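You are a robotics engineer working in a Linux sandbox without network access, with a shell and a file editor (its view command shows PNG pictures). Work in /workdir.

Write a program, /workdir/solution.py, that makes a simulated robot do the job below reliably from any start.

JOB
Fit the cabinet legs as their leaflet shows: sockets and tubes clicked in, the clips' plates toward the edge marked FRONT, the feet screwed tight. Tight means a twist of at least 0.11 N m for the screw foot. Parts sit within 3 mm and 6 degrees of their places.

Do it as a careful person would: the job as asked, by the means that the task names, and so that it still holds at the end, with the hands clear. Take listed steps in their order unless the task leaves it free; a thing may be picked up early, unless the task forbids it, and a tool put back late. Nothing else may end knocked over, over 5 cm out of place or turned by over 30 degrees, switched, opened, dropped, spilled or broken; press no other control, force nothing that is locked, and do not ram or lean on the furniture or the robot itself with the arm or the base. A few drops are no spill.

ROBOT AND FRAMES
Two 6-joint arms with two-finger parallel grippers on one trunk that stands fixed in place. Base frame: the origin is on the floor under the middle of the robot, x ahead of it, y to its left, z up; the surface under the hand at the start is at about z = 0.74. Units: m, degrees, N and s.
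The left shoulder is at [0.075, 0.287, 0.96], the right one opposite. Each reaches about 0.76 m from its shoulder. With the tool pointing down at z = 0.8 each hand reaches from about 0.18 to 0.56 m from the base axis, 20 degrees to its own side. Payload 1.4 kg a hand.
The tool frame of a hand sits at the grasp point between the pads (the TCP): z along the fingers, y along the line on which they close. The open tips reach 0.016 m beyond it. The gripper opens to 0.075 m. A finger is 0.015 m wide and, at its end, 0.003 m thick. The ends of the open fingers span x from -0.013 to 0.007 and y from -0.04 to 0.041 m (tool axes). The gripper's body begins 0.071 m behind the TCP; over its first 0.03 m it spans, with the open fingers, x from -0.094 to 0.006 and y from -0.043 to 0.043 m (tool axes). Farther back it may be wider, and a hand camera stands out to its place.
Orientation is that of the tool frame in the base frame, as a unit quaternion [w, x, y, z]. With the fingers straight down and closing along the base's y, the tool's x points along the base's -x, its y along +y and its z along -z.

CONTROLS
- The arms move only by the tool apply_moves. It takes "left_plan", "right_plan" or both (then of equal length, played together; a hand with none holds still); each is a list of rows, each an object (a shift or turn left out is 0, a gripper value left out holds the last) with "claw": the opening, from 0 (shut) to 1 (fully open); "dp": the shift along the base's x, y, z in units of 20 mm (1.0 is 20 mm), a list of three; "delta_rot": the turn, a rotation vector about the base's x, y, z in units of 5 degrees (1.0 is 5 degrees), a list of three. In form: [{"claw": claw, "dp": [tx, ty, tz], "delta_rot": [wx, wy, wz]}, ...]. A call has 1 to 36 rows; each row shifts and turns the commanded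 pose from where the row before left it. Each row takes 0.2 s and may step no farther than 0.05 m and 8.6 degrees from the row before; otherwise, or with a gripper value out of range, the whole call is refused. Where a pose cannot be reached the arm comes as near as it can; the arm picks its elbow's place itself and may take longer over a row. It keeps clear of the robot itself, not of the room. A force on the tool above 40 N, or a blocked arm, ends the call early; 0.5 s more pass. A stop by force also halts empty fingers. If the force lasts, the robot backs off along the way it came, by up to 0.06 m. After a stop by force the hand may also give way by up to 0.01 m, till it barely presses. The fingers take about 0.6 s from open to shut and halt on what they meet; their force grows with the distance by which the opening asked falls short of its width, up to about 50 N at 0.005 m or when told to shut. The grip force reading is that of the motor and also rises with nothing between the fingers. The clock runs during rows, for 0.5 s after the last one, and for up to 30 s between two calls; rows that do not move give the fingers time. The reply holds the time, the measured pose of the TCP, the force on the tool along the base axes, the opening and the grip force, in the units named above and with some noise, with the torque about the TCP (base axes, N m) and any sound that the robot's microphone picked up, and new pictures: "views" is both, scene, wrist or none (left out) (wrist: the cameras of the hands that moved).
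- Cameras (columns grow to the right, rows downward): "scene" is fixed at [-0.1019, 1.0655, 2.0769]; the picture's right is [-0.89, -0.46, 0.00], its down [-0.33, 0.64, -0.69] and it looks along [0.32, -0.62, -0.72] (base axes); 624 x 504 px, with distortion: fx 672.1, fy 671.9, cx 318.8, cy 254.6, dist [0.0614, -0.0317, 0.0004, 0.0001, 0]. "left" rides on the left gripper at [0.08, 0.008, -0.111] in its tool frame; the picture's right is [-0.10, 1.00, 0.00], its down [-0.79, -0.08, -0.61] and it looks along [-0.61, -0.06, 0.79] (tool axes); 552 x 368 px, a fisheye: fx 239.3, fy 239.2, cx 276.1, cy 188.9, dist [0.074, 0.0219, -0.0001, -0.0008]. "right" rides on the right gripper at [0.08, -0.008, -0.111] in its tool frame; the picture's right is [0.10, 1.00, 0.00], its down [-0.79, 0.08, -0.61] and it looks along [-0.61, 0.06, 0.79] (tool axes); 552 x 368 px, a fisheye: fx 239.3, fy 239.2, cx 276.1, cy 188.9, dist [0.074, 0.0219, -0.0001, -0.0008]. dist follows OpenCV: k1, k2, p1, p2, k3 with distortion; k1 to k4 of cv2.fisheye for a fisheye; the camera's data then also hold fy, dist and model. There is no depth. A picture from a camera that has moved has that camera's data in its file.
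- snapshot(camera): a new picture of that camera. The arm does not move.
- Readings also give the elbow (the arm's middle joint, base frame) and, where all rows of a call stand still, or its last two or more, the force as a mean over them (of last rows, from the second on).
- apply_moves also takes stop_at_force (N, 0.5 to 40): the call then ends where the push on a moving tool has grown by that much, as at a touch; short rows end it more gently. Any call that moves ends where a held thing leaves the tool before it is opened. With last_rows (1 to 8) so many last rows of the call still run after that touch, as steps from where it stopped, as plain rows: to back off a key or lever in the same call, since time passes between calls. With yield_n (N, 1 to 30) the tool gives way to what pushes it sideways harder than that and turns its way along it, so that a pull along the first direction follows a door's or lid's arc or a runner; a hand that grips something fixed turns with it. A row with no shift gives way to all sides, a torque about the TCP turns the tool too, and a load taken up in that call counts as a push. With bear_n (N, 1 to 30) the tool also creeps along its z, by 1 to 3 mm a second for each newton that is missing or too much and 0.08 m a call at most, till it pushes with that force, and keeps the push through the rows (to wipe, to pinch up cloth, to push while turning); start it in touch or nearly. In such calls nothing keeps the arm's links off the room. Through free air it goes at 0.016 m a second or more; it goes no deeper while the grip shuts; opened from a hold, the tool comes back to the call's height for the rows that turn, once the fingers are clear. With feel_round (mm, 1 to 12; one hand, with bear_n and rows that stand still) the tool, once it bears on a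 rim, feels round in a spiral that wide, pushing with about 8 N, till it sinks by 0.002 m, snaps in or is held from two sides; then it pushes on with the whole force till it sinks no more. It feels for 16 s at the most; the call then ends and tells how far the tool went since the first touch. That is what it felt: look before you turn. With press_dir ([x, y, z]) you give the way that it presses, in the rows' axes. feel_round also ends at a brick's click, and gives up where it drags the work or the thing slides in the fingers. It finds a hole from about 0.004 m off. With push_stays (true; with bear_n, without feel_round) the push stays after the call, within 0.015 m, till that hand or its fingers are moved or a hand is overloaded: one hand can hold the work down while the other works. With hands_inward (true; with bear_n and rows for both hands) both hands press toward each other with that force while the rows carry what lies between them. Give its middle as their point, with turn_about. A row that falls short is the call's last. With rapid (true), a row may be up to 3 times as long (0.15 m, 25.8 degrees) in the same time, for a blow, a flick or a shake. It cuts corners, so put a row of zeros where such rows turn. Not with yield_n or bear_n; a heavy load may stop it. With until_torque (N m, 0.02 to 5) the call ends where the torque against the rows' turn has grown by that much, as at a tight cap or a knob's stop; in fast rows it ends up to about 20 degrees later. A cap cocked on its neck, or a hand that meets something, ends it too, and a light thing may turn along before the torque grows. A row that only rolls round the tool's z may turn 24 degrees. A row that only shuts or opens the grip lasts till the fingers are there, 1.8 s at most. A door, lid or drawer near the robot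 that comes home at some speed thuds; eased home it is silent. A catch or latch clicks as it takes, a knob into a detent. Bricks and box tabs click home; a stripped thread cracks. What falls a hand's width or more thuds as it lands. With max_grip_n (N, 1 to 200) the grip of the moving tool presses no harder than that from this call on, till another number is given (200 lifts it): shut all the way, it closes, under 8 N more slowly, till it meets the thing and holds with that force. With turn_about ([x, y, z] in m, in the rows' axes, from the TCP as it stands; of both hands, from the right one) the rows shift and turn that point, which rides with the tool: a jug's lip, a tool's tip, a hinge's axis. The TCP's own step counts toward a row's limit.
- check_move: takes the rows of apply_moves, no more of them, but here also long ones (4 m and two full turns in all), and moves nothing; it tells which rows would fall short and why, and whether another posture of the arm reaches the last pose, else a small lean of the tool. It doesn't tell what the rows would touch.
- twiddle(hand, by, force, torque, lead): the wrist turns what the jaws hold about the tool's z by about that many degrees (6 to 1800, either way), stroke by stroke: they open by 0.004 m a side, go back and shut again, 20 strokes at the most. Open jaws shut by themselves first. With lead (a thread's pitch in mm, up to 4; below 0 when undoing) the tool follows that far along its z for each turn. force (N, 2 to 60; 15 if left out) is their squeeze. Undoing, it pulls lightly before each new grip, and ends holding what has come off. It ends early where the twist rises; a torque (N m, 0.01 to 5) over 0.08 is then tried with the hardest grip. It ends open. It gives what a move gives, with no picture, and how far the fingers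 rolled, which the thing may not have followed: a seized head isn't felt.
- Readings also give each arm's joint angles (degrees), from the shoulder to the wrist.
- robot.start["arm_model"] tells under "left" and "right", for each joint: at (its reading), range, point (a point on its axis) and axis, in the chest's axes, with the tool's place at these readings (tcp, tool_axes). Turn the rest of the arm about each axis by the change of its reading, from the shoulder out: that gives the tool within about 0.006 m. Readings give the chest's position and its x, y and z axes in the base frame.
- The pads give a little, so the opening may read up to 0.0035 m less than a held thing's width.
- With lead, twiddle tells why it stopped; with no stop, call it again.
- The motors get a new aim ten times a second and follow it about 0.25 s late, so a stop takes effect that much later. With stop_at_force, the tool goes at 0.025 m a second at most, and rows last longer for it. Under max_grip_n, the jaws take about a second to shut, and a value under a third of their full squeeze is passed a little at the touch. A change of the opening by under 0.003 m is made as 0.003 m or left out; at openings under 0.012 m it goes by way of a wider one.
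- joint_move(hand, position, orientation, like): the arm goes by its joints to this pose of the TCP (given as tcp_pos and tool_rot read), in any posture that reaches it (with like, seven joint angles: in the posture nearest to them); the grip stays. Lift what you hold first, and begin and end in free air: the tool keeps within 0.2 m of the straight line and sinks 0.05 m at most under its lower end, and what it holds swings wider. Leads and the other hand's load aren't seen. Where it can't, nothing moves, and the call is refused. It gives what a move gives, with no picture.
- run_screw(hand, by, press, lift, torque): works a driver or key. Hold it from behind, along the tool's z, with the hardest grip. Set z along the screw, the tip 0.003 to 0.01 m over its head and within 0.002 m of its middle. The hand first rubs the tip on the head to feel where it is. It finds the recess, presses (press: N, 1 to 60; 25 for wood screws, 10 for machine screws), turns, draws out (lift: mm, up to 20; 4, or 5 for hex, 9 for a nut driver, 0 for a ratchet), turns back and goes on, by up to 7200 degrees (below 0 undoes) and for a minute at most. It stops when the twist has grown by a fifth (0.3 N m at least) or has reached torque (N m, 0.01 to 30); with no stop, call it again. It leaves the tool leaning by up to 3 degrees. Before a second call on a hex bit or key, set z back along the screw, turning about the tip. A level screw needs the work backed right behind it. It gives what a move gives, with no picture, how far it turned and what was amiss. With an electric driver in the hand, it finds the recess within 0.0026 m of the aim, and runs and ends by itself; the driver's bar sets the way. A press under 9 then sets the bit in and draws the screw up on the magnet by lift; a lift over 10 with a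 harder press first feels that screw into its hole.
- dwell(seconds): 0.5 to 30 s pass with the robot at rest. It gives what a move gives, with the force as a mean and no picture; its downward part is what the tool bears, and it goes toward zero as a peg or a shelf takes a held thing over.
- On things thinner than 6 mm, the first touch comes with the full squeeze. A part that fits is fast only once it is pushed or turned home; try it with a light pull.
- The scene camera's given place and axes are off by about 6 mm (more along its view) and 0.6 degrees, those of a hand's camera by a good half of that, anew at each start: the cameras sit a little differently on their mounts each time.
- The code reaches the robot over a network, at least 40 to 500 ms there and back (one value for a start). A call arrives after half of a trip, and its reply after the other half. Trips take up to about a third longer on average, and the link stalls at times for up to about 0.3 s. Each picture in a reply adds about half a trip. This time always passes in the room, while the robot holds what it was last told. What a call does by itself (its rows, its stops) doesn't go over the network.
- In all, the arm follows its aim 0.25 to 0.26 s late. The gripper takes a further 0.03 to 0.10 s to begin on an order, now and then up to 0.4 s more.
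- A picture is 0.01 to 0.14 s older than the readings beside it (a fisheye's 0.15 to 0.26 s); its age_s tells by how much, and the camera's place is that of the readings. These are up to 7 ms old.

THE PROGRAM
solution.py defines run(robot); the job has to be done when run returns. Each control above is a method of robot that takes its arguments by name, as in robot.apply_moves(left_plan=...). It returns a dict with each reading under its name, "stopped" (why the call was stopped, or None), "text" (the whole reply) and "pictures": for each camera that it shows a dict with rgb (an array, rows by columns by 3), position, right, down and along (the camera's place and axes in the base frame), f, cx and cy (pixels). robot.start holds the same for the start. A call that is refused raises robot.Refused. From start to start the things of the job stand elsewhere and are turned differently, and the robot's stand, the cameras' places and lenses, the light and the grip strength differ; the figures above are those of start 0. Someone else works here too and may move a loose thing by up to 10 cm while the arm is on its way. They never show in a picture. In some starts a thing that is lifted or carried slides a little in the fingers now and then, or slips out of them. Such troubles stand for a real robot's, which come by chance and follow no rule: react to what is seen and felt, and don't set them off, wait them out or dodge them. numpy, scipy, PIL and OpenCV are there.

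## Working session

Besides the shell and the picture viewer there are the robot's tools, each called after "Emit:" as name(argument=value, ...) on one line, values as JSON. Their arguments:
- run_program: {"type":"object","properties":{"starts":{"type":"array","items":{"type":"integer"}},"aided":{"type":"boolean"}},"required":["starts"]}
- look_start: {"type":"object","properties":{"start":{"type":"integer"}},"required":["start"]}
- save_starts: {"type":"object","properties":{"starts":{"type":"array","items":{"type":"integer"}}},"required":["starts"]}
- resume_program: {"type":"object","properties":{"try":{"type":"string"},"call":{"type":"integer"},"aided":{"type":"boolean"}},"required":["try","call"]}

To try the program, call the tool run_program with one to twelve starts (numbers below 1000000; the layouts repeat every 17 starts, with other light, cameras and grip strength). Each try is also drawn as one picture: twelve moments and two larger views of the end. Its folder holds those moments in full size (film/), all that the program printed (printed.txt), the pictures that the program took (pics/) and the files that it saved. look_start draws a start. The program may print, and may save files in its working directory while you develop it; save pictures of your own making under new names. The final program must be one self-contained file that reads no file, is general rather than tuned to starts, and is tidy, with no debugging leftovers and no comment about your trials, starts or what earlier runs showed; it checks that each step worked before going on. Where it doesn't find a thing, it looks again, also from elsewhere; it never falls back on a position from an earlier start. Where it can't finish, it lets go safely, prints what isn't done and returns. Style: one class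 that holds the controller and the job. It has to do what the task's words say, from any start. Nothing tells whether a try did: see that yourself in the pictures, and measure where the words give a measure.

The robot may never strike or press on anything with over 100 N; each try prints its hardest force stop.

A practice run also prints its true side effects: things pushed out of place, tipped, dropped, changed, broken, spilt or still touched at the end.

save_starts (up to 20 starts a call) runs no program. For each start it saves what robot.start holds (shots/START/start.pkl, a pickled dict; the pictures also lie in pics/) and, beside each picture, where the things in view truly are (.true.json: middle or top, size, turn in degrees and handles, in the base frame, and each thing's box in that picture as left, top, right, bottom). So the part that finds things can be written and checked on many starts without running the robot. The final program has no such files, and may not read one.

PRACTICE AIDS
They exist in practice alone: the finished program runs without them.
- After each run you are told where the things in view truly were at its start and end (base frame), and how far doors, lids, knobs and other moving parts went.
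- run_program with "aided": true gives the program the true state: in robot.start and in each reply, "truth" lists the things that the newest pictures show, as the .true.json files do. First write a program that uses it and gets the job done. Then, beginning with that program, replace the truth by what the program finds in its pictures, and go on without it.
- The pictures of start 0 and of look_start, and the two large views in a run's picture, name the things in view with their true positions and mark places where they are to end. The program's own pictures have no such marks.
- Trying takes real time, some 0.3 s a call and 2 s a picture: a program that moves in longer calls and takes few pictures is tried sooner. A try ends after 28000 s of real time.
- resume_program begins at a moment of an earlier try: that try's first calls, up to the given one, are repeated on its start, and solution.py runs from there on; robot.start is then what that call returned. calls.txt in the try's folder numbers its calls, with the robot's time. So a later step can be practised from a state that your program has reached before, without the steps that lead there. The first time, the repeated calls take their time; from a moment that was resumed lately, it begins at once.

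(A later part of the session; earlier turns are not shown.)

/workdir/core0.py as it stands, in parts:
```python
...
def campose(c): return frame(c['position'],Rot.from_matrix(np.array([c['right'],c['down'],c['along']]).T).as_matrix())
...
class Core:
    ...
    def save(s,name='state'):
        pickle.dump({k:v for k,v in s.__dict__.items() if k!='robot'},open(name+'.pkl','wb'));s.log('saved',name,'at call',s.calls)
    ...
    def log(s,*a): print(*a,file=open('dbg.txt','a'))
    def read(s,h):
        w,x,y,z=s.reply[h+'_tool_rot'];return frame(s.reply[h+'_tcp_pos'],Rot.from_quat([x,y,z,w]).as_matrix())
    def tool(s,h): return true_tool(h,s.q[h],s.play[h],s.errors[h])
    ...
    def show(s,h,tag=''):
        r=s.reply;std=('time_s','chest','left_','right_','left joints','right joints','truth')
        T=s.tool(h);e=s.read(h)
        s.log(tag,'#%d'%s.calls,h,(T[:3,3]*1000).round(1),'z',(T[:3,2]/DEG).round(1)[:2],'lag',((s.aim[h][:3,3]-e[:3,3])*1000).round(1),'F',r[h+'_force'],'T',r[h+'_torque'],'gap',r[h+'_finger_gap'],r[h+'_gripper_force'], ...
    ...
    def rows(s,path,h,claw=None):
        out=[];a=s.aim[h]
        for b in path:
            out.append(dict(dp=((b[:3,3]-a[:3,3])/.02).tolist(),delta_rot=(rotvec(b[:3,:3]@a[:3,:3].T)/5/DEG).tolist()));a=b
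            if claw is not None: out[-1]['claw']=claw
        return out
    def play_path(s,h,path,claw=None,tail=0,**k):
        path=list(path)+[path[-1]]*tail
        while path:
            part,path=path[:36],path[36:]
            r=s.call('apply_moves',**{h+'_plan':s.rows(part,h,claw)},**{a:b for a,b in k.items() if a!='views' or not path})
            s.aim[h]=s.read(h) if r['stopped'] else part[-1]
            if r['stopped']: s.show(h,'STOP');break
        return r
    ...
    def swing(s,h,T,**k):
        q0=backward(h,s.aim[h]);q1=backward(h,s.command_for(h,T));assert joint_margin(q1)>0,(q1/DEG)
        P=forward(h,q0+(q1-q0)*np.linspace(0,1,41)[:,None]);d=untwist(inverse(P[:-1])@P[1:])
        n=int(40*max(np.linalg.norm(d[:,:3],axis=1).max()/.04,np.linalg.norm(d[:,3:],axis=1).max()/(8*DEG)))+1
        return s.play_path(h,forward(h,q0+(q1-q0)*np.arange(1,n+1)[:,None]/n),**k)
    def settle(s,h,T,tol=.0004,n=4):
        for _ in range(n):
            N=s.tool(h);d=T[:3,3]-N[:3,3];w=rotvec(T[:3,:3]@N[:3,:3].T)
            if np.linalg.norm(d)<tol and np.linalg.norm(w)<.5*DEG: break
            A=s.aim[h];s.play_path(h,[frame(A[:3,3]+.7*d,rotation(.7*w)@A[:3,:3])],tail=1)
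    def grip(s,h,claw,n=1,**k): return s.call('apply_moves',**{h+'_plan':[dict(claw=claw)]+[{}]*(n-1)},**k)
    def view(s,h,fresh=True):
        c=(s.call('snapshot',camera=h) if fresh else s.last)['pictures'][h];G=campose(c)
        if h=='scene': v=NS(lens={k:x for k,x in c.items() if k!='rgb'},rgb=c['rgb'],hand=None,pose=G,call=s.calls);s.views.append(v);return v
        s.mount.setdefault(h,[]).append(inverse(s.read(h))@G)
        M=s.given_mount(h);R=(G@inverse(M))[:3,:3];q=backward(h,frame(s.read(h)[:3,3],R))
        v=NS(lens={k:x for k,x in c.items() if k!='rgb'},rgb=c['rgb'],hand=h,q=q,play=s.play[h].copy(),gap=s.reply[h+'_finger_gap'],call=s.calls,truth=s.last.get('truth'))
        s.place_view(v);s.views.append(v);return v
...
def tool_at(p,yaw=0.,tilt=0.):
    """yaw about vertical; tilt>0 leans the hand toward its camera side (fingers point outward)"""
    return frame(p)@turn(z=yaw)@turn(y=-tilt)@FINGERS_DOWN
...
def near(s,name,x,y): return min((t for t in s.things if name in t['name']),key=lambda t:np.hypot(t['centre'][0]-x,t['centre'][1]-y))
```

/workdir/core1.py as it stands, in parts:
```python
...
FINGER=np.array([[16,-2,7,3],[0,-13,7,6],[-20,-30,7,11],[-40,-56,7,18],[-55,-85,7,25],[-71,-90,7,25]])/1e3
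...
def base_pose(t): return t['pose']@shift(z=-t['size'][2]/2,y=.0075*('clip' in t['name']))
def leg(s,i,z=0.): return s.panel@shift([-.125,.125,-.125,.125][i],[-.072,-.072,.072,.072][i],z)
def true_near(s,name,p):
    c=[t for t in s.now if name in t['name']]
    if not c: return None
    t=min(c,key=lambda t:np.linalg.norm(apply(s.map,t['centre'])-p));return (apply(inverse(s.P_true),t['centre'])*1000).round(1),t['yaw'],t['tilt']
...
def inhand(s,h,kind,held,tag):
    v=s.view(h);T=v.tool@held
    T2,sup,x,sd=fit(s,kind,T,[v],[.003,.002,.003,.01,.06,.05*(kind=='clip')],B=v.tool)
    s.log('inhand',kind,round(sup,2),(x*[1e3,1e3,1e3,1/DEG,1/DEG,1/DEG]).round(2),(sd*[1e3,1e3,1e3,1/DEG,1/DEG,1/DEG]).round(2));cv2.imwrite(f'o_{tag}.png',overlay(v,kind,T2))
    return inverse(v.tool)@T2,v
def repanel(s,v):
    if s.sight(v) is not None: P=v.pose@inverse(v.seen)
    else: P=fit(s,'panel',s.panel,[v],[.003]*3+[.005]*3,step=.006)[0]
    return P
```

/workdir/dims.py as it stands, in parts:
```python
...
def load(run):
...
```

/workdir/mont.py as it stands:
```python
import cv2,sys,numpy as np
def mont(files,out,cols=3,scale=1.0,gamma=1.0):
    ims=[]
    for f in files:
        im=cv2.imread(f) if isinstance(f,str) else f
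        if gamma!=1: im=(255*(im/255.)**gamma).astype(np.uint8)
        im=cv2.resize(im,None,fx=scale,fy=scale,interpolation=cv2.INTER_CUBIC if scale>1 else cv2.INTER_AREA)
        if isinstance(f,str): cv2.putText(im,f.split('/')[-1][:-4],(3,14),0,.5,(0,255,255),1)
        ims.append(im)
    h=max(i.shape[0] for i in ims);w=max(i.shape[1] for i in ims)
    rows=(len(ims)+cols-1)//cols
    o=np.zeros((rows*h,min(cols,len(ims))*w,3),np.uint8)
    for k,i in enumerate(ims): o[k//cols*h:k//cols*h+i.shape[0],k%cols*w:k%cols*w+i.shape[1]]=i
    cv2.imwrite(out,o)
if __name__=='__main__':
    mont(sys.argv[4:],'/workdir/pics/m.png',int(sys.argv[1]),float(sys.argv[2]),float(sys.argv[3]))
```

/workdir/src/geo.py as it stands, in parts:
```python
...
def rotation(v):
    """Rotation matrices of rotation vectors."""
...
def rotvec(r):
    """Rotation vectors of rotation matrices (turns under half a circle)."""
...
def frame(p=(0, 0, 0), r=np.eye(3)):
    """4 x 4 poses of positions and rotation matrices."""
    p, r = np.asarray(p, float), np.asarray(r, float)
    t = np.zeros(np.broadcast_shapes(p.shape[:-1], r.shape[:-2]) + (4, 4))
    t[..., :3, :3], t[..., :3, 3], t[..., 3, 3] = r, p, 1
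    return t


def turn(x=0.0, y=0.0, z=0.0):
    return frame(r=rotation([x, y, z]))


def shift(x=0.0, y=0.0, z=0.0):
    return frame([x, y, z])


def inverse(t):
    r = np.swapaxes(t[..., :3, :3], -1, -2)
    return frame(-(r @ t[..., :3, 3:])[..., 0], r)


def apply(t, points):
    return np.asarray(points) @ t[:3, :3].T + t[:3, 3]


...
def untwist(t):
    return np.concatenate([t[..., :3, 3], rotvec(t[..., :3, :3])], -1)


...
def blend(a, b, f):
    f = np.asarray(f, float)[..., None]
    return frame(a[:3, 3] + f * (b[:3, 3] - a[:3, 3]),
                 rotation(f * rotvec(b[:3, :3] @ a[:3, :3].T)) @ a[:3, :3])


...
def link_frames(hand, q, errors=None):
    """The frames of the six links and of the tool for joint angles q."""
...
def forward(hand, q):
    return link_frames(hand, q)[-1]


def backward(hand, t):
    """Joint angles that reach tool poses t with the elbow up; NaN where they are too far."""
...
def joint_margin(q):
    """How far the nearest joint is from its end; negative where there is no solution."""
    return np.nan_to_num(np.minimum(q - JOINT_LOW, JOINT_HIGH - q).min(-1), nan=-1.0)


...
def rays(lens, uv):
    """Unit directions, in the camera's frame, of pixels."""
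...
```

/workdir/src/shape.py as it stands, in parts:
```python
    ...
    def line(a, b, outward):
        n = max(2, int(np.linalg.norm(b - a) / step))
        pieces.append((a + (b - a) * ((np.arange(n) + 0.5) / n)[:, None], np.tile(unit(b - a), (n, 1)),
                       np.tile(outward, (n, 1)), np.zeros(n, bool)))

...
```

```bash
cd /workdir && R=$(ls -d runs/* | tail -1); grep -v saved $R/dbg.txt | sed 's/left.*F /F /' | cut -c1-200; cp $R/side.png pics/m.png
```

```text
tw 35 35.2 #278 F [-7.9, 3.1, -0.4] T [-0.05, -0.09, 0.11] gap 0.0466 50.1 t 426.3 []
tw 30 30.6 #279 F [-7.1, 1.6, -0.7] T [0.06, 0.06, 0.11] gap 0.0466 50.3 t 427.1 []
tw 25 25.4 #280 F [-5.1, 2.2, -0.1] T [0.02, 0.16, 0.09] gap 0.0466 49.2 t 427.9 []
tw 20 20.4 #281 F [-7.8, 3.8, -0.3] T [-0.14, 0.11, 0.06] gap 0.0466 49.6 t 428.8 []
(array([-127.3,  -68.5,   89. ]), 81.0, 0) (array([-126.1,  -69.3,   47. ]), -56.0, 1)
tw 15 15.3 #283 F [-7.6, 4.1, 1.4] T [-0.11, 0.05, 0.12] gap 0.0466 50.5 t 429.7 []
tw 10 10.6 #284 F [-8.2, 3.2, 0.1] T [-0.12, 0.08, 0.13] gap 0.0466 49.8 t 430.6 []
tw 5 5.8 #285 F [-6.9, 4.4, -0.1] T [-0.11, 0.06, 0.17] gap 0.0466 50.3 t 431.4 []
tw 0 1.0 #286 F [-6.2, 3.1, -1.0] T [-0.05, 0.14, 0.16] gap 0.0466 50.3 t 432.2 []
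(array([-127.3,  -68.5,   89. ]), 62.0, 0) (array([-127.3,  -68.5,   47. ]), -56.0, 0)
tw -5 -3.9 #288 F [-6.8, 3.9, -0.6] T [-0.06, -0.11, 0.21] gap 0.0466 49.6 t 433.1 []
tw -10 -8.6 #289 F [-2.9, 1.8, 0.7] T [-0.13, 0.01, 0.25] gap 0.0466 50.1 t 433.9 []
tw -15 -11.9 #290 F [-4.3, 2.8, 0.6] T [-0.03, 0.0, 0.69] gap 0.0466 50.0 t 434.8 []
tw -20 -14.1 #291 F [1.2, 0.5, 0.8] T [0.0, -0.01, 0.97] gap 0.0466 49.2 t 435.6 []
(array([-126.3,  -68.4,   89. ]), 47.0, 1) (array([-126.5,  -67.4,   47. ]), -59.0, 1)
tw -25 -21.1 #293 F [4.7, -3.8, 0.5] T [0.02, -0.2, 0.47] gap 0.0466 50.2 t 436.5 []
tw -30 -25.7 #294 F [5.7, -3.7, -0.3] T [-0.06, -0.11, 0.65] gap 0.0466 49.7 t 437.3 []
tw -35 -31.2 #295 F [5.3, -3.3, 0.3] T [-0.03, -0.17, 0.63] gap 0.0466 50.0 t 438.2 []
tw -40 -36.1 #296 F [4.6, -3.5, 0.9] T [0.01, -0.13, 0.57] gap 0.0466 50.0 t 439.1 []
(array([-126.1,  -69.3,   89. ]), 24.0, 0) (array([-126.1,  -69.3,   47. ]), -81.0, 0)
tw -45 -40.8 #298 F [4.2, -2.5, 1.6] T [-0.03, -0.13, 0.56] gap 0.0466 49.9 t 440.0 []
tw -50 -47.0 #299 F [5.1, -3.4, 0.5] T [-0.01, -0.13, 0.35] gap 0.0466 50.2 t 440.9 []
tw -55 -51.7 #300 F [4.9, -3.4, 0.3] T [-0.04, -0.13, 0.39] gap 0.0466 50.0 t 441.7 []
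tw -60 -57.0 #301 F [5.4, -3.2, -0.1] T [-0.09, -0.15, 0.42] gap 0.0466 50.1 t 442.5 []
(array([-126.9,  -70.5,   89. ]), 4.0, 0) (array([-125.9,  -70.3,   47. ]), -101.0, 0)
tw -65 -61.5 #303 F [4.4, -3.6, 0.2] T [-0.13, -0.16, 0.55] gap 0.0466 50.0 t 443.4 []
tw -70 -66.4 #304 F [1.6, -1.3, 0.2] T [-0.02, 0.01, 0.54] gap 0.0466 50.3 t 444.3 []
tw -75 -71.6 #305 F [5.2, -3.3, 0.5] T [-0.05, -0.02, 0.53] gap 0.0466 50.0 t 445.1 []
tw -80 -76.6 #306 F [2.7, -2.4, -0.3] T [-0.07, 0.08, 0.54] gap 0.0466 50.0 t 445.9 []
(array([-125.9,  -70.3,   89. ]), -16.0, 1) (array([-125.9,  -70.3,   47. ]), -121.0, 1)
tw -85 -81.7 #308 F [4.2, -3.4, 0.1] T [-0.05, -0.01, 0.55] gap 0.0466 50.3 t 446.9 []
```

View /workdir/pics/m.png

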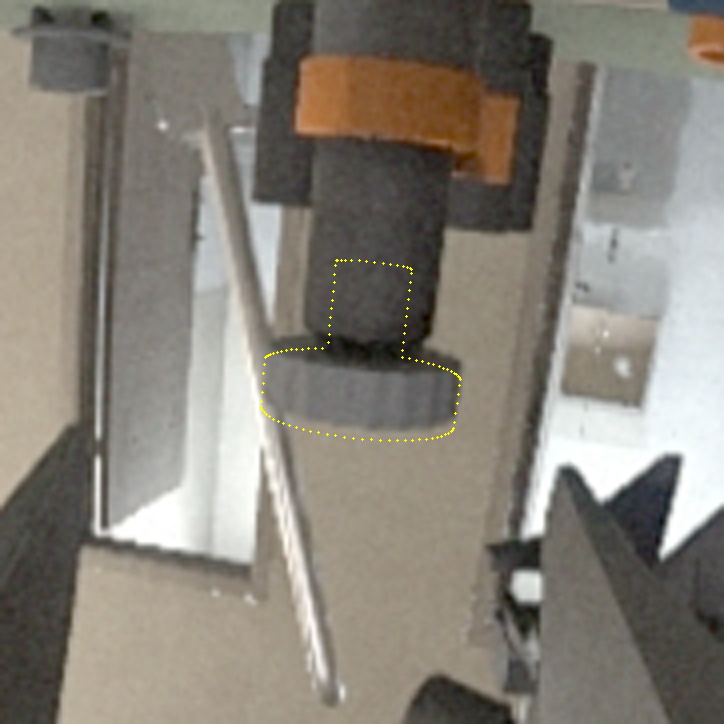

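```bash
cd /workdir
cat > solution.py <<'EOF'
import sys;sys.path.insert(0,'/workdir')
from core1 import *
def run(robot):
    s=Core.load(robot,'/workdir/runs/004_start0/cal.pkl');h='left';D=[]
    def rec(): D.append((s.aim[h].copy(),s.read(h),s.reply['left_force'],s.reply['left_torque']))
    t=near(s,'socket',.568,.247);T=base_pose(t)
    G=tool_at([*T[:2,3],.768],-.9,30*DEG)@shift(z=-.005)
    s.swing(h,shift(x=-.03,z=.13)@G);s.line(h,shift(z=.03)@G);s.view(h);s.line(h,G,step=.01);s.settle(h,G,.001);s.grip(h,0.,max_grip_n=50);s.show(h,'grip')
    held=inverse(s.tool(h))@T;s.line(h,shift(z=.14,x=-.02)@G)
    best=min((leg(s,2)@turn(z=k*np.pi/2) for k in range(4)),key=lambda L:abs(np.nan_to_num(backward(h,L@inverse(held))[5],nan=9)))
    s.swing(h,shift(z=.13)@best@inverse(held));s.line(h,shift(z=.035)@best@inverse(held),tail=1)
    held,v=inhand(s,h,'socket',held,'s1');P=repanel(s,v);s.log('panel',untwist(inverse(s.panel)@P)*1000);best=P@inverse(s.panel)@best
    G=best@inverse(held)
    s.line(h,shift(z=.004)@G,step=.01);s.settle(h,shift(z=.004)@G);s.show(h,'above');held,v=inhand(s,h,'socket',held,'s2');s.log(true_near(s,'socket',best[:3,3]),'goal',G[:3,3]*1000)
    s.G=G;s.save('above')
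    for i in range(25):
        s.play_path(h,[shift(z=-.003)@s.aim[h]],tail=2);s.show(h,'down');rec()
        if s.reply['left_force'][2]>32 or s.reply['stopped']: break
    s.view(h);s.log(true_near(s,'socket',best[:3,3]))
    rng=np.random.default_rng(0);A=s.aim[h].copy()
    for i in range(25):
        s.play_path(h,[frame(A[:3,3]+rng.normal(size=3)*.002,rotation(rng.normal(size=3)*.025)@A[:3,:3])],tail=2);rec()
    pickle.dump(D,open('D.pkl','wb'))
EOF
```

```text
(no output)
```

Emit:
resume_program(try="004_start0", call=19, aided=true)

```text
start 0: the program ran to its end; ended at 138 s after 59 calls; force stops 12, the hardest at 49 N; side effects: wl panel is still touched; wl socket2 is still touched; picture: runs/017_start0/film.png
truly, at the start (base frame, m): cabinet floor panel middle [0.422, -0.001, 0.749], turned -101.0 degrees; plinth clip middle [0.289, 0.318, 0.751], turned 157.0 degrees; plinth clip middle [0.277, 0.241, 0.751], turned -96.0 degrees; leg socket middle [0.58, 0.339, 0.759], turned -115.0 degrees; leg tube middle [0.445, 0.237, 0.782], turned -73.0 degrees; screw foot middle [0.278, -0.299, 0.759], turned -65.0 degrees; leg socket middle [0.634, -0.274, 0.759], turned -96.0 degrees; leg tube middle [0.454, 0.308, 0.782], turned -85.0 degrees; screw foot middle [0.537, -0.353, 0.759], turned 65.0 degrees; leg socket middle [0.568, 0.247, 0.759], turned -81.0 degrees; leg tube middle [0.373, 0.271, 0.782], turned -88.0 degrees; screw foot middle [0.549, -0.438, 0.759], turned -87.0 degrees; leg socket middle [0.521, -0.259, 0.759], turned 128.0 degrees; leg tube middle [0.368, 0.341, 0.782], turned -71.0 degrees; screw foot middle [0.418, -0.415, 0.759], turned 55.0 degrees; green lever breaker middle [0.375, -0.49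, 0.778], turned -93.0 degrees
truly, at the end (base frame, m): cabinet floor panel middle [0.44, -0.006, 0.749], turned -101.0 degrees; plinth clip middle [0.289, 0.318, 0.751], turned 157.0 degrees; plinth clip middle [0.277, 0.241, 0.751], turned -96.0 degrees; leg socket middle [0.58, 0.339, 0.759], turned -115.0 degrees; leg tube middle [0.445, 0.237, 0.782], turned -73.0 degrees; screw foot middle [0.278, -0.299, 0.759], turned -65.0 degrees; leg socket middle [0.634, -0.274, 0.759], turned -96.0 degrees; leg tube middle [0.454, 0.308, 0.782], turned -85.0 degrees; screw foot middle [0.537, -0.353, 0.759], turned 65.0 degrees; leg socket middle [0.535, 0.103, 0.768], turned -11.0 degrees; leg tube middle [0.373, 0.271, 0.782], turned -88.0 degrees; screw foot middle [0.549, -0.438, 0.759], turned -87.0 degrees; leg socket middle [0.521, -0.259, 0.759], turned 128.0 degrees; leg tube middle [0.368, 0.341, 0.782], turned -71.0 degrees; screw foot middle [0.418, -0.415, 0.759], turned 55.0 degrees; cabinet leg leaflet middle [0.752, 0.06, 0.873], turned -92.0 degrees
```

```bash
cd /workdir && R=$(ls -d runs/* | tail -1); cat $R/dbg.txt | cut -c1-170; python3 - <<EOF
from core1 import *
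D=pickle.load(open('$R/D.pkl','rb'))
X=[];Y=[]
for A,T,F,M in D:
    q=backward('left',T);dq=backward('left',A)-q
    P=forward('left',q+1e-6*np.eye(6));J=np.c_[(P[:,:3,3]-T[:3,3]),rotvec(P[:,:3,:3]@T[:3,:3].T)]/1e-6
    X.append(dq);Y.append(-J@np.r_[F,M])
X=np.array(X);Y=np.array(Y)
for j in range(6):
    k=np.polyfit(X[:,j],Y[:,j],1);print(j,k,np.std(Y[:,j]-np.polyval(k,X[:,j])).round(3),X[:,j].std()/DEG)
EOF
python3 mont.py 2 1 1 $R/o_s1.png $R/o_s2.png
```

```text
grip #28 left [569.5 251.3 770.1] z [ 17.6 -22.6] lag [ 0.3 -0.4  1.2] F [0.4, 0.0, 0.2] T [0.04, 0.01, 0.07] gap 0.0563 50.3 t 79.4 []
inhand socket 0.48 [-2.58 -0.22 -0.27 -0.3   1.87  0.  ] [0.28 0.08 0.36 0.28 0.26 0.  ]
panel [-2.2736 -0.4408  1.2503  1.2483  0.1724  2.3236]
above #37 left [516.2 110.6 790. ] z [29.1  9.1] lag [0.1 1.6 0.5] F [-2.3, 1.0, -1.3] T [-0.04, -0.03, -0.05] gap 0.0563 49.7 t 90.9 []
inhand socket 0.73 [-0.37  0.06 -0.16  0.15 -2.13  0.  ] [0.24 0.08 0.3  0.21 0.21 0.  ]
(array([-125.7,   70.3,   23. ]), -11.0, 2) goal [516.1891 110.9163 787.8488]
saved above at call 38
down #39 left [516.1 111.1 789.3] z [29.   9.3] lag [-0.   1.1 -1.6] F [-3.7, 2.7, 1.4] T [-0.01, 0.02, -0.08] gap 0.0563 50.4 t 92.3 []
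down #40 left [515.4 111.5 787. ] z [28.8  9.4] lag [ 0.9  0.6 -2.2] F [-1.0, -0.4, 2.2] T [0.01, 0.07, -0.03] gap 0.0563 49.9 t 93.5 []
down #41 left [514.7 112.1 785.6] z [28.7  9.5] lag [ 1.  -0.  -3.9] F [-1.3, 0.6, 8.3] T [-0.06, 0.23, -0.08] gap 0.0563 50.2 t 94.8 []
down #42 left [514.9 112.5 784.3] z [28.8  9.6] lag [ 0.8 -0.2 -5.7] F [-1.6, 0.0, 10.8] T [-0.13, 0.15, -0.08] gap 0.0563 49.9 t 96.0 []
down #43 left [517.2 112.4 781. ] z [29.4  9.8] lag [-1.4  0.1 -5.4] F [-1.1, -0.3, 7.6] T [0.01, 0.09, -0.07] gap 0.0563 50.0 t 97.2 []
down #44 left [517.3 112.5 780.1] z [29.3  9.8] lag [-1.2 -0.1 -7.4] F [-2.0, 0.1, 10.5] T [-0.04, 0.15, -0.09] gap 0.0563 49.9 t 98.4 []
down #45 left [516.9 112.8 778.4] z [29.3  9.9] lag [-1.1 -0.3 -8.8] F [-3.8, 0.5, 14.0] T [-0.03, 0.17, -0.03] gap 0.0563 49.9 t 99.6 []
down #46 left [517.1 112.9 775.4] z [29.3 10.1] lag [-1.3 -0.4 -8.8] F [-6.4, 2.5, 15.1] T [-0.03, 0.16, -0.02] gap 0.0563 50.0 t 100.8 []
down #47 left [517.  112.9 773.7] z [29.3 10.2] lag [ -1.2  -0.4 -10.1] F [-6.7, 2.9, 18.6] T [-0.25, 0.03, -0.09] gap 0.0562 49.9 t 102.0 ['heard: snap']
down #48 left [517.  113.1 773. ] z [29.4 10.2] lag [ -1.1  -0.4 -12.3] F [-8.7, 1.9, 23.5] T [-0.32, 0.05, -0.09] gap 0.0562 48.7 t 103.2 []
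down #49 left [516.6 113.1 772.2] z [29.3 10.2] lag [ -0.8  -0.6 -14.6] F [-9.6, 1.9, 26.9] T [-0.47, 0.04, -0.15] gap 0.0562 49.1 t 104.4 []
down #50 left [515.9 113.4 770.3] z [29.2 10.2] lag [ -0.   -0.9 -15.7] F [-10.1, 1.8, 30.3] T [-0.6, -0.06, -0.13] gap 0.0562 49.1 t 105.6 []
down #51 left [515.8 113.7 767.3] z [28.9 10.4] lag [  0.6  -1.5 -15.6] F [-11.9, 2.6, 31.5] T [-0.7, -0.13, -0.17] gap 0.0562 48.8 t 106.8 []
down #52 left [514.7 113.9 766.4] z [28.8 10.5] lag [  1.2  -1.4 -17.8] F [-13.1, 4.3, 33.9] T [-0.82, -0.11, -0.21] gap 0.0562 49.2 t 108.0 []
(array([-125.1,   72.5,   10. ]), -11.0, 1)
STOP #55 left [516.9 113.1 773.1] z [30.2 10.2] lag [0. 0. 0.] F [-8.9, 1.2, 13.9] T [0.12, 0.09, 0.11] gap 0.0562 49.1 t 110.5 ['stops so far: 1, the hardest at 42 N', '
STOP #56 left [516.8 112.7 773.8] z [30.8 10.5] lag [0. 0. 0.] F [-8.6, 2.9, 8.0] T [-0.37, -0.24, -0.05] gap 0.0562 48.8 t 111.6 ['stops so far: 2, the hardest at 49 N',
STOP #57 left [521.  111.  775.8] z [31.1 10.6] lag [0. 0. 0.] F [2.8, -2.8, 4.2] T [-0.39, -0.07, -0.2] gap 0.0562 49.7 t 112.6 ['stops so far: 3, the hardest at 49 N', 
STOP #58 left [520.7 110.9 775.6] z [30.9 10.4] lag [0. 0. 0.] F [-3.7, 0.9, 7.7] T [-0.25, -0.07, -0.07] gap 0.0562 49.1 t 114.1 ['stops so far: 4, the hardest at 49 N',
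STOP #59 left [520.6 110.8 775.5] z [30.5 10.6] lag [0. 0. 0.] F [0.9, -1.8, 10.3] T [-0.4, 0.04, -0.14] gap 0.0562 48.6 t 115.2 ['stops so far: 5, the hardest at 49 N', 
STOP #60 left [520.5 110.9 775.8] z [31.2 12.2] lag [0. 0. 0.] F [-6.8, 0.4, 10.3] T [-0.24, -0.15, -0.11] gap 0.0562 49.0 t 116.5 ['stops so far: 6, the hardest at 49 N'
STOP #61 left [521.3 109.3 775.8] z [28.8 10.8] lag [0. 0. 0.] F [-2.1, 2.1, 7.7] T [-0.65, -0.17, -0.26] gap 0.0562 49.2 t 117.6 ['stops so far: 7, the hardest at 49 N',
STOP #62 left [520.4 111.6 774.4] z [29.9 10.3] lag [0. 0. 0.] F [-5.2, 1.7, 10.1] T [-0.3, -0.07, -0.1] gap 0.0562 49.2 t 119.0 ['stops so far: 8, the hardest at 49 N', 
STOP #63 left [520.1 111.6 774.1] z [32.  10.9] lag [0. 0. 0.] F [-8.3, 3.3, 9.4] T [-0.42, -0.19, -0.19] gap 0.0562 49.4 t 120.4 ['stops so far: 9, the hardest at 49 N',
STOP #70 left [520.9 112.2 773.3] z [30.5 10.3] lag [0. 0. 0.] F [-3.2, 0.5, 14.5] T [-0.13, 0.07, -0.06] gap 0.0562 49.5 t 128.7 ['stops so far: 10, the hardest at 49 N'
STOP #71 left [520.5 112.3 773.2] z [30.9 10.4] lag [0. 0. 0.] F [-10.7, 4.1, 12.2] T [-0.46, -0.32, -0.06] gap 0.0562 49.3 t 129.8 ['stops so far: 11, the hardest at 49 
STOP #72 left [520.3 111.8 773.6] z [31.1 10.5] lag [0. 0. 0.] F [-8.9, 4.9, 9.5] T [-0.5, -0.25, -0.23] gap 0.0562 49.7 t 130.9 ['stops so far: 12, the hardest at 49 N',
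0 [318.2152   0.5299] 0.412 0.26550933506316643
1 [298.6498   3.0099] 2.204 0.8286973855938321
2 [156.0727   2.69  ] 2.121 0.29423934676875874
3 [ 5.212  -0.1077] 0.594 1.3212985619903195
4 [10.3308  0.1195] 0.168 1.0164874178091168
5 [ 8.3703 -0.0264] 0.09 1.0737311767663358
```

View /workdir/pics/m.png

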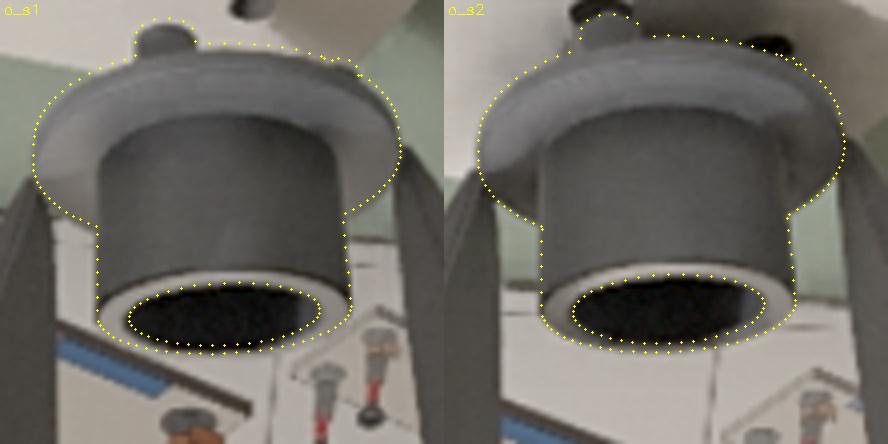

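```bash
cd /workdir
cat > solution.py <<'EOF'
import sys;sys.path.insert(0,'/workdir')
from core1 import *
def run(robot):
    s=Core(robot);D=[];rng=np.random.default_rng(0)
    for h,sg in(('left',1),('right',-1)):
        o='right' if h=='left' else 'left'
        s.swing(o,tool_at([.26,-sg*.45,.98],-sg*.6));s.swing(h,tool_at([.34,sg*.2,.92],0))
        n=0
        while n<230:
            T=tool_at([rng.uniform(.16,.33),sg*rng.uniform(-.1,.6),rng.uniform(.755,.93)],rng.uniform(-2.5,2.5),rng.uniform(-35,55)*DEG)
            if joint_margin(backward(h,T))<3*DEG: continue
            n+=1;r=robot.check_move(**{h+'_plan':s.rows([T],h)});D.append((h,T,r['text']))
    for d in D[:3]: s.log(d[2])
    pickle.dump(D,open('D.pkl','wb'))
    s.swing('right',tool_at([.36,-.05,.95],-.2));s.swing('left',tool_at([.42,.3,.92],-1.9,10*DEG),tail=2);s.view('left');s.view('scene')
EOF
```

```text
(no output)
```

Emit:
run_program(starts=[3], aided=true)

```text
start 3: the program ran to its end; ended at 93 s after 468 calls; force stops 0; side effects: none; picture: runs/018_start3/film.png
truly, at the start (base frame, m): cabinet floor panel middle [0.439, -0.005, 0.749], turned 96.0 degrees; plinth clip middle [0.26, 0.343, 0.751], turned -76.0 degrees; plinth clip middle [0.273, 0.259, 0.751], turned -118.0 degrees; leg socket middle [0.545, 0.33, 0.759], turned -48.0 degrees; leg tube middle [0.447, 0.234, 0.756], turned 138.0 degrees; screw foot middle [0.392, -0.42, 0.759], turned 3.0 degrees; leg socket middle [0.528, -0.339, 0.759], turned -80.0 degrees; leg tube middle [0.432, 0.327, 0.782], turned -75.0 degrees; screw foot middle [0.642, -0.386, 0.759], turned 179.0 degrees; leg socket middle [0.585, 0.233, 0.759], turned -91.0 degrees; leg tube middle [0.376, 0.233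, 0.782], turned -73.0 degrees; screw foot middle [0.329, -0.343, 0.76], turned 49.0 degrees; leg socket middle [0.578, -0.254, 0.759], turned -75.0 degrees; leg tube middle [0.369, 0.34, 0.782], turned -87.0 degrees; screw foot middle [0.42, -0.231, 0.766], turned -77.0 degrees; thick pine block middle [0.39, -0.279, 0.753], turned -77.0 degrees
truly, at the end (base frame, m): cabinet floor panel middle [0.439, -0.005, 0.749], turned 96.0 degrees; plinth clip middle [0.26, 0.343, 0.751], turned -76.0 degrees; plinth clip middle [0.273, 0.259, 0.751], turned -118.0 degrees; leg socket middle [0.545, 0.33, 0.759], turned -48.0 degrees; leg tube middle [0.447, 0.234, 0.756], turned 138.0 degrees; screw foot middle [0.392, -0.42, 0.759], turned 3.0 degrees; leg socket middle [0.528, -0.339, 0.759], turned -80.0 degrees; leg tube middle [0.432, 0.327, 0.782], turned -75.0 degrees; screw foot middle [0.642, -0.386, 0.759], turned 179.0 degrees; leg socket middle [0.585, 0.233, 0.759], turned -91.0 degrees; leg tube middle [0.376, 0.233, 0.782], turned -73.0 degrees; screw foot middle [0.329, -0.343, 0.76], turned 49.0 degrees; leg socket middle [0.578, -0.254, 0.759], turned -75.0 degrees; leg tube middle [0.369, 0.34, 0.782], turned -87.0 degrees; screw foot middle [0.42, -0.231, 0.766], turned -77.0 degrees; thick pine block middle [0.39, -0.279, 0.753], turned -77.0 degrees
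```

```bash
cd /workdir && R=$(ls -d runs/* | tail -1); cat $R/dbg.txt | cut -c1-400; python3 - <<EOF
import pickle,re,collections
D=pickle.load(open('$R/D.pkl','rb'))
c=collections.Counter(re.sub(r'[-\d.]+','#',d[2])[:260] for d in D)
for k,v in c.most_common(12): print(v,k)
EOF
python3 mont.py 2 1 .7 $(ls $R/pics/*png | tail -2)
```

```text
every row is in reach
every row is in reach
every row is in reach
359 every row is in reach
30 right hand would fall short: row # (row #: the arm would meet the robot's body; short by # m and # degrees; no clear posture reaches the last pose from here; it does with the tool turned by [#, #, #] degrees about the base axes)
28 left hand would fall short: row # (row #: the arm would meet the robot's body; short by # m and # degrees; no clear posture reaches the last pose from here; it does with the tool turned by [#, #, #] degrees about the base axes)
19 right hand would fall short: row # (row #: the arm would meet the robot's body; short by # m and # degrees; no clear posture reaches the last pose from here)
18 left hand would fall short: row # (row #: the arm would meet the robot's body; short by # m and # degrees; no clear posture reaches the last pose from here)
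5 right hand would fall short: row # (row #: the arm would meet the robot's body; short by # m and # degrees; another posture of the arm reaches the last pose)
1 left hand would fall short: row # (row #: the arm would meet the robot's body; short by # m and # degrees; another posture of the arm reaches the last pose)
```

View /workdir/pics/m.png

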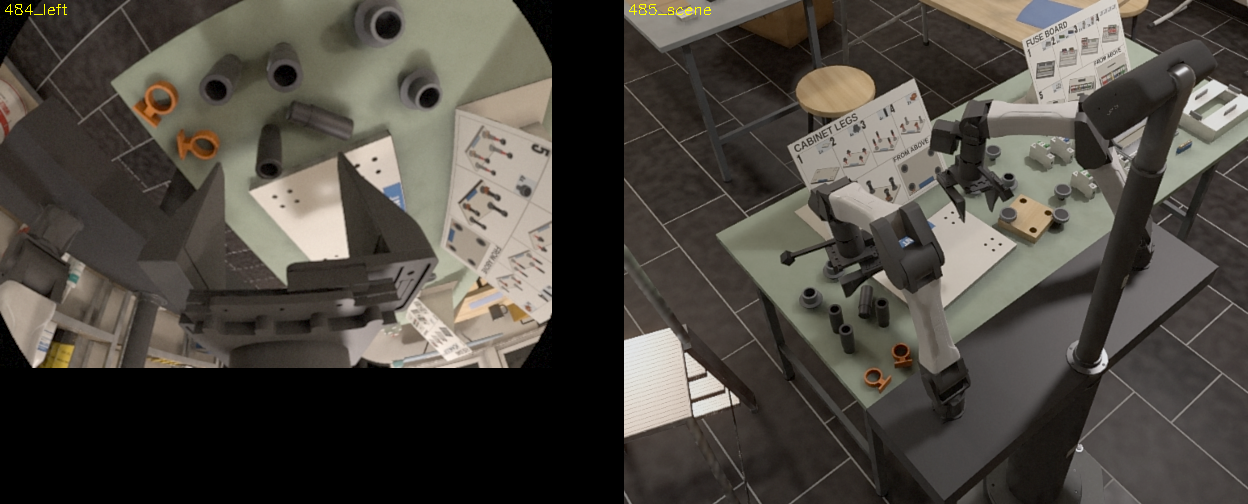

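```bash
cd /workdir && ls runs/018_start3 && python3 - <<'EOF'
from core1 import *
D=pickle.load(open('runs/018_start3/D.pkl','rb'))
st=pickle.load(open('shots/3/start.pkl','rb'));c=st['pictures']['scene'];G=campose(c)
def gp(uv,z):
    d=G[:3,:3]@rays(c,np.array(uv,float));return G[:3,3]+d*(z-G[2,3])/d[2]
for z in(.85,.87,.89): print(z,[gp(u,z).round(3) for u in([244,408],[320,499],[594,266],[528,220])])
bad=np.array([not d[2].startswith('every') for d in D])
names=dict(cam=[.085,0,-.125],body=[-.094,0,-.085],wrist=[-.044,0,-.166],tcp=[0,0,0])
rows=[]
for (h,T,t),b in zip(D,bad):
    sg=1 if h=='left' else -1
    P=apply(T,list(names.values()))*[1,sg,1];q=backward(h,T);J4=link_frames(h,q)[3][:3,3]*[1,sg,1]
    rows.append((b,P,J4,q))
for i,n in enumerate(names):
    print(n,'good min x',min(r[1][i,0] for r in rows if not r[0]).round(3))
import re
for r,d in sorted(zip(rows,D),key=lambda a:min(a[0][1][:,0].min(),a[0][2][0]))[60:150:2]:
    m=re.search(r'short by ([\d.]+)',d[2])
    print(int(r[0]),(r[1][:3]*1000).round().astype(int).tolist(),(r[2]*1000).round(),(r[3][1:4]/DEG).round(),m and m.group(1))
EOF
```

```text
D.pkl
calls.txt
dbg.txt
film
film.png
pics
printed.txt
solution.py
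0.85 [array([0.165, 0.441, 0.85 ]), array([-0.076,  0.445,  0.85 ]), array([-0.081, -0.419,  0.85 ]), array([ 0.116, -0.423,  0.85 ])]
0.87 [array([0.155, 0.446, 0.87 ]), array([-0.082,  0.45 ,  0.87 ]), array([-0.086, -0.4  ,  0.87 ]), array([ 0.107, -0.404,  0.87 ])]
0.89 [array([0.146, 0.451, 0.89 ]), array([-0.088,  0.455,  0.89 ]), array([-0.092, -0.381,  0.89 ]), array([ 0.099, -0.386,  0.89 ])]
cam good min x 0.036
body good min x 0.103
wrist good min x 0.093
tcp good min x 0.163
0 [[109, 443, 905], [209, 329, 1008], [148, 399, 1027]] [ 154.  406. 1101.] [-25. 152.  61.] None
1 [[110, 455, 894], [277, 390, 856], [230, 409, 937]] [ 229.  408. 1011.] [  9. 151.  20.] 0.007
0 [[114, 47, 939], [268, 144, 963], [205, 104, 1022]] [ 204.  106. 1096.] [  1. 133.  44.] None
1 [[115, 341, 922], [222, 483, 965], [174, 419, 1016]] [ 151.  395. 1082.] [-25. 156.  23.] 0.106
1 [[115, 309, 948], [248, 408, 871], [223, 390, 960]] [ 237.  397. 1033.] [  4. 149.  39.] 0.064
0 [[117, 176, 911], [283, 111, 867], [238, 129, 949]] [ 239.  128. 1023.] [ 14. 139.  28.] None
1 [[117, 113, 907], [240, 230, 835], [215, 206, 924]] [218. 204. 998.] [ 10. 156.  17.] 0.051
1 [[118, 451, 795], [236, 547, 898], [164, 488, 917]] [138. 442. 970.] [ 17. 162. -43.] 0.124
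1 [[119, 30, 821], [284, 35, 901], [195, 32, 933]] [ 184.   53. 1003.] [ 23. 133.   5.] 0.058
1 [[120, 473, 829], [271, 489, 932], [178, 479, 951]] [ 155.  445. 1013.] [  3. 157. -14.] 0.067
0 [[123, 234, 964], [298, 260, 916], [252, 253, 999]] [ 255.  252. 1074.] [ -5. 145.  42.] None
1 [[125, 94, 895], [251, 227, 903], [203, 177, 968]] [ 203.  177. 1042.] [ -2. 151.  29.] 0.02
1 [[125, 423, 858], [264, 400, 976], [171, 415, 986]] [ 140.  384. 1045.] [-22. 165.   1.] 0.02
1 [[126, 323, 950], [305, 284, 961], [236, 299, 1025]] [ 216.  299. 1097.] [-20. 150.  34.] 0.021
0 [[127, 387, 931], [262, 268, 962], [205, 319, 1018]] [ 185.  316. 1089.] [-28. 156.  37.] None
0 [[128, 48, 940], [273, -62, 962], [214, -17, 1022]] [ 204.    3. 1093.] [ 19. 112.  31.] None
0 [[131, 218, 1051], [301, 269, 1007], [255, 255, 1089]] [ 257.  255. 1164.] [-14. 130.  65.] None
0 [[139, 258, 952], [220, 387, 1055], [171, 308, 1074]] [ 131.  305. 1137.] [-49. 152.  46.] None
0 [[133, 352, 950], [260, 252, 1036], [189, 308, 1065]] [ 149.  306. 1128.] [-44. 153.  38.] None
1 [[226, 321, 944], [136, 480, 931], [166, 426, 1003]] [ 163.  423. 1078.] [-16. 152.  40.] 0.059
0 [[139, 378, 979], [262, 507, 1026], [205, 448, 1075]] [ 182.  423. 1141.] [-20. 139.  33.] None
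0 [[140, 5, 893], [315, 60, 900], [249, 39, 966]] [ 245.   44. 1040.] [ 23. 121.  31.] None
0 [[140, 145, 905], [281, 254, 950], [217, 204, 1000]] [ 205.  211. 1073.] [-12. 151.  31.] None
1 [[276, 368, 951], [141, 488, 922], [182, 451, 1000]] [ 181.  451. 1074.] [ -7. 146.  40.] 0.027
0 [[141, 84, 887], [295, -14, 908], [232, 26, 968]] [ 220.   45. 1039.] [ 21. 125.  17.] None
1 [[210, 322, 921], [143, 458, 817], [151, 444, 911]] [159. 457. 984.] [ 14. 156.  21.] 0.063
0 [[145, 409, 902], [303, 496, 871], [256, 470, 949]] [ 253.  467. 1024.] [ 16. 137.  24.] None
0 [[146, 512, 863], [266, 417, 964], [193, 475, 985]] [ 194.  476. 1059.] [  2. 142.  37.] None
0 [[284, 374, 970], [146, 490, 936], [186, 456, 1015]] [ 186.  456. 1089.] [ -7. 143.  45.] None
1 [[147, 307, 833], [306, 377, 891], [228, 343, 935]] [191. 333. 998.] [  1. 167. -18.] 0.046
1 [[186, 176, 1001], [147, 17, 918], [154, 45, 1008]] [ 159.   30. 1081.] [ 12. 124.  55.] 0.037
0 [[148, -52, 896], [325, -100, 894], [261, -83, 963]] [ 256.  -73. 1036.] [43. 89. 40.] None
0 [[148, 512, 1032], [324, 542, 989], [276, 534, 1071]] [ 277.  535. 1145.] [ 13. 108.  60.] None
1 [[149, 352, 949], [279, 268, 852], [262, 279, 944]] [ 284.  277. 1015.] [ 12. 145.  40.] 0.021
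0 [[149, 110, 942], [311, 191, 913], [262, 166, 991]] [ 261.  168. 1065.] [  5. 137.  36.] None
1 [[150, 312, 837], [312, 386, 881], [238, 352, 932]] [207. 343. 998.] [  4. 163. -13.] 0.045
0 [[151, 176, 890], [284, 222, 1009], [194, 191, 1018]] [ 161.  218. 1079.] [-25. 157.  13.] None
1 [[294, 275, 878], [152, 159, 884], [205, 203, 950]] [ 210.  199. 1024.] [  1. 155.  28.] 0.037
0 [[153, 577, 907], [259, 446, 836], [237, 473, 925]] [236. 472. 999.] [ 19. 141.  19.] None
0 [[153, -75, 901], [274, 62, 924], [224, 6, 983]] [ 229.   -2. 1057.] [ 26. 112.  49.] None
0 [[184, 181, 957], [165, 22, 1046], [176, 113, 1074]] [ 154.  149. 1135.] [-18. 140.  24.] None
1 [[193, 312, 916], [155, 138, 959], [172, 217, 1010]] [ 160.  225. 1082.] [-27. 157.  38.] 0.046
0 [[156, 209, 913], [299, 226, 1027], [205, 215, 1039]] [ 160.  241. 1092.] [-31. 157.  10.] None
0 [[164, 236, 906], [285, 158, 1019], [206, 209, 1032]] [ 157.  239. 1079.] [-30. 160.  -0.] None
0 [[158, -3, 1002], [338, -14, 1035], [260, -9, 1090]] [ 250.    6. 1162.] [18. 97. 51.] None
```

```bash
cd /workdir && cat > selfc.py <<'EOF'
from core1 import *
D=pickle.load(open('runs/018_start3/D.pkl','rb'))
bad=np.array([not d[2].startswith('every') for d in D])
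def balls(gap=.075):
    B=[]
    for z in (16,8,0,-10,-20,-30,-42,-55,-71):
        lo,hi,t=(np.interp(-z/1e3,-FINGER[:,0],FINGER[:,k]) for k in(1,2,3))
        for x in np.linspace(lo,hi,int((hi-lo)/.014)+2):
            for sg in(-1,1):
                for y in(0,t): B.append([x,sg*(gap/2+y),z/1e3,0,0])
    for x in np.linspace(-.08,-.008,4):
        for y in np.linspace(-.032,.032,4): B.append([x,y,-.087,.017,1])
    for z in(-.125,-.166): B.append([-.044,0,z,.036,2])
    B.append([.085,0,-.122,.022,3])
    for x in(.0,.03,.055): B.append([x,0,-.135,.012,3])
    return np.array(B)
B=balls();X=[]
def seg(P,a,b):
    t=np.clip(((P-a)@(b-a))/((b-a)@(b-a)),0,1);return np.linalg.norm(P-a-t[:,None]*(b-a),axis=1)
for h,T,t in D:
    sg=1 if h=='left' else -1;A=tool_at([.34,sg*.2,.92],0);R=[]
    for U in blend(A,T,np.linspace(0,1,16)[1:]):
        q=backward(h,U)
        if not np.isfinite(q).all(): continue
        L=link_frames(h,q);P=apply(U,B[:,:3])
        R.append((P,seg(P,L[1][:3,3],L[2][:3,3])-B[:,3],np.hypot(*(P[:,:2]-ARM_BASE[h][:2]).T)))
    X.append([np.array(a) for a in zip(*R)])
def clear(x0,z0,z1,y0,rb,ru):
    out=[]
    for P,du,db in X:
        d=np.stack([P[...,0]-x0,np.abs(P[...,1])-y0,np.maximum(P[...,2]-z1,z0-P[...,2])],-1)
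        plate=np.linalg.norm(np.maximum(d,0),axis=-1)+np.minimum(d.max(-1),0)-B[:,3]
        base=np.hypot(np.maximum(db-rb,0),np.maximum(np.maximum(P[...,2]-.99,z1-P[...,2]),0))-B[:,3]
        out.append((plate.min(),base.min(),(du-ru).min()))
    return np.array(out)
from scipy.optimize import minimize
def loss(p):
    c=clear(*p).min(1);return np.logaddexp(0,np.where(bad,c,-c)/.003).sum()
r=minimize(loss,[.14,.84,.89,.44,.05,.04],method='Nelder-Mead',options=dict(maxfev=250,initial_simplex=np.array([.14,.84,.89,.44,.05,.04])+np.vstack([np.zeros(6),.015*np.eye(6)])))
print(r.x,r.fun);c=clear(*r.x);m=c.min(1)
print('bad',np.sort(m[bad])[-14:]*1000,c[bad].argmin(1)[np.argsort(m[bad])[-14:]]);print('good',np.sort(m[~bad])[:14]*1000,c[~bad].argmin(1)[np.argsort(m[~bad])[:14]])
EOF
time python3 selfc.py
```

```text
[0.1656 0.8108 0.8531 0.4364 0.0578 0.039 ] 13.902940704671712
bad [-5.9874 -5.9062 -5.1679 -5.1636 -4.7679 -4.4452 -3.557  -3.0608 -3.0523 -2.2267 -0.5365  0.0577  0.1424  3.8745] [0 1 0 0 0 0 0 0 0 0 0 0 0 0]
good [-2.0824 -0.9136 -0.1148  0.2802  2.477   3.0879  3.8949  4.1401  4.2211  4.2407  4.4777  5.2596  5.2889  5.873 ] [0 0 0 0 1 0 0 0 0 0 0 0 0 0]
real	0m28.605s
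user	0m28.597s
sys	0m0.151s
```

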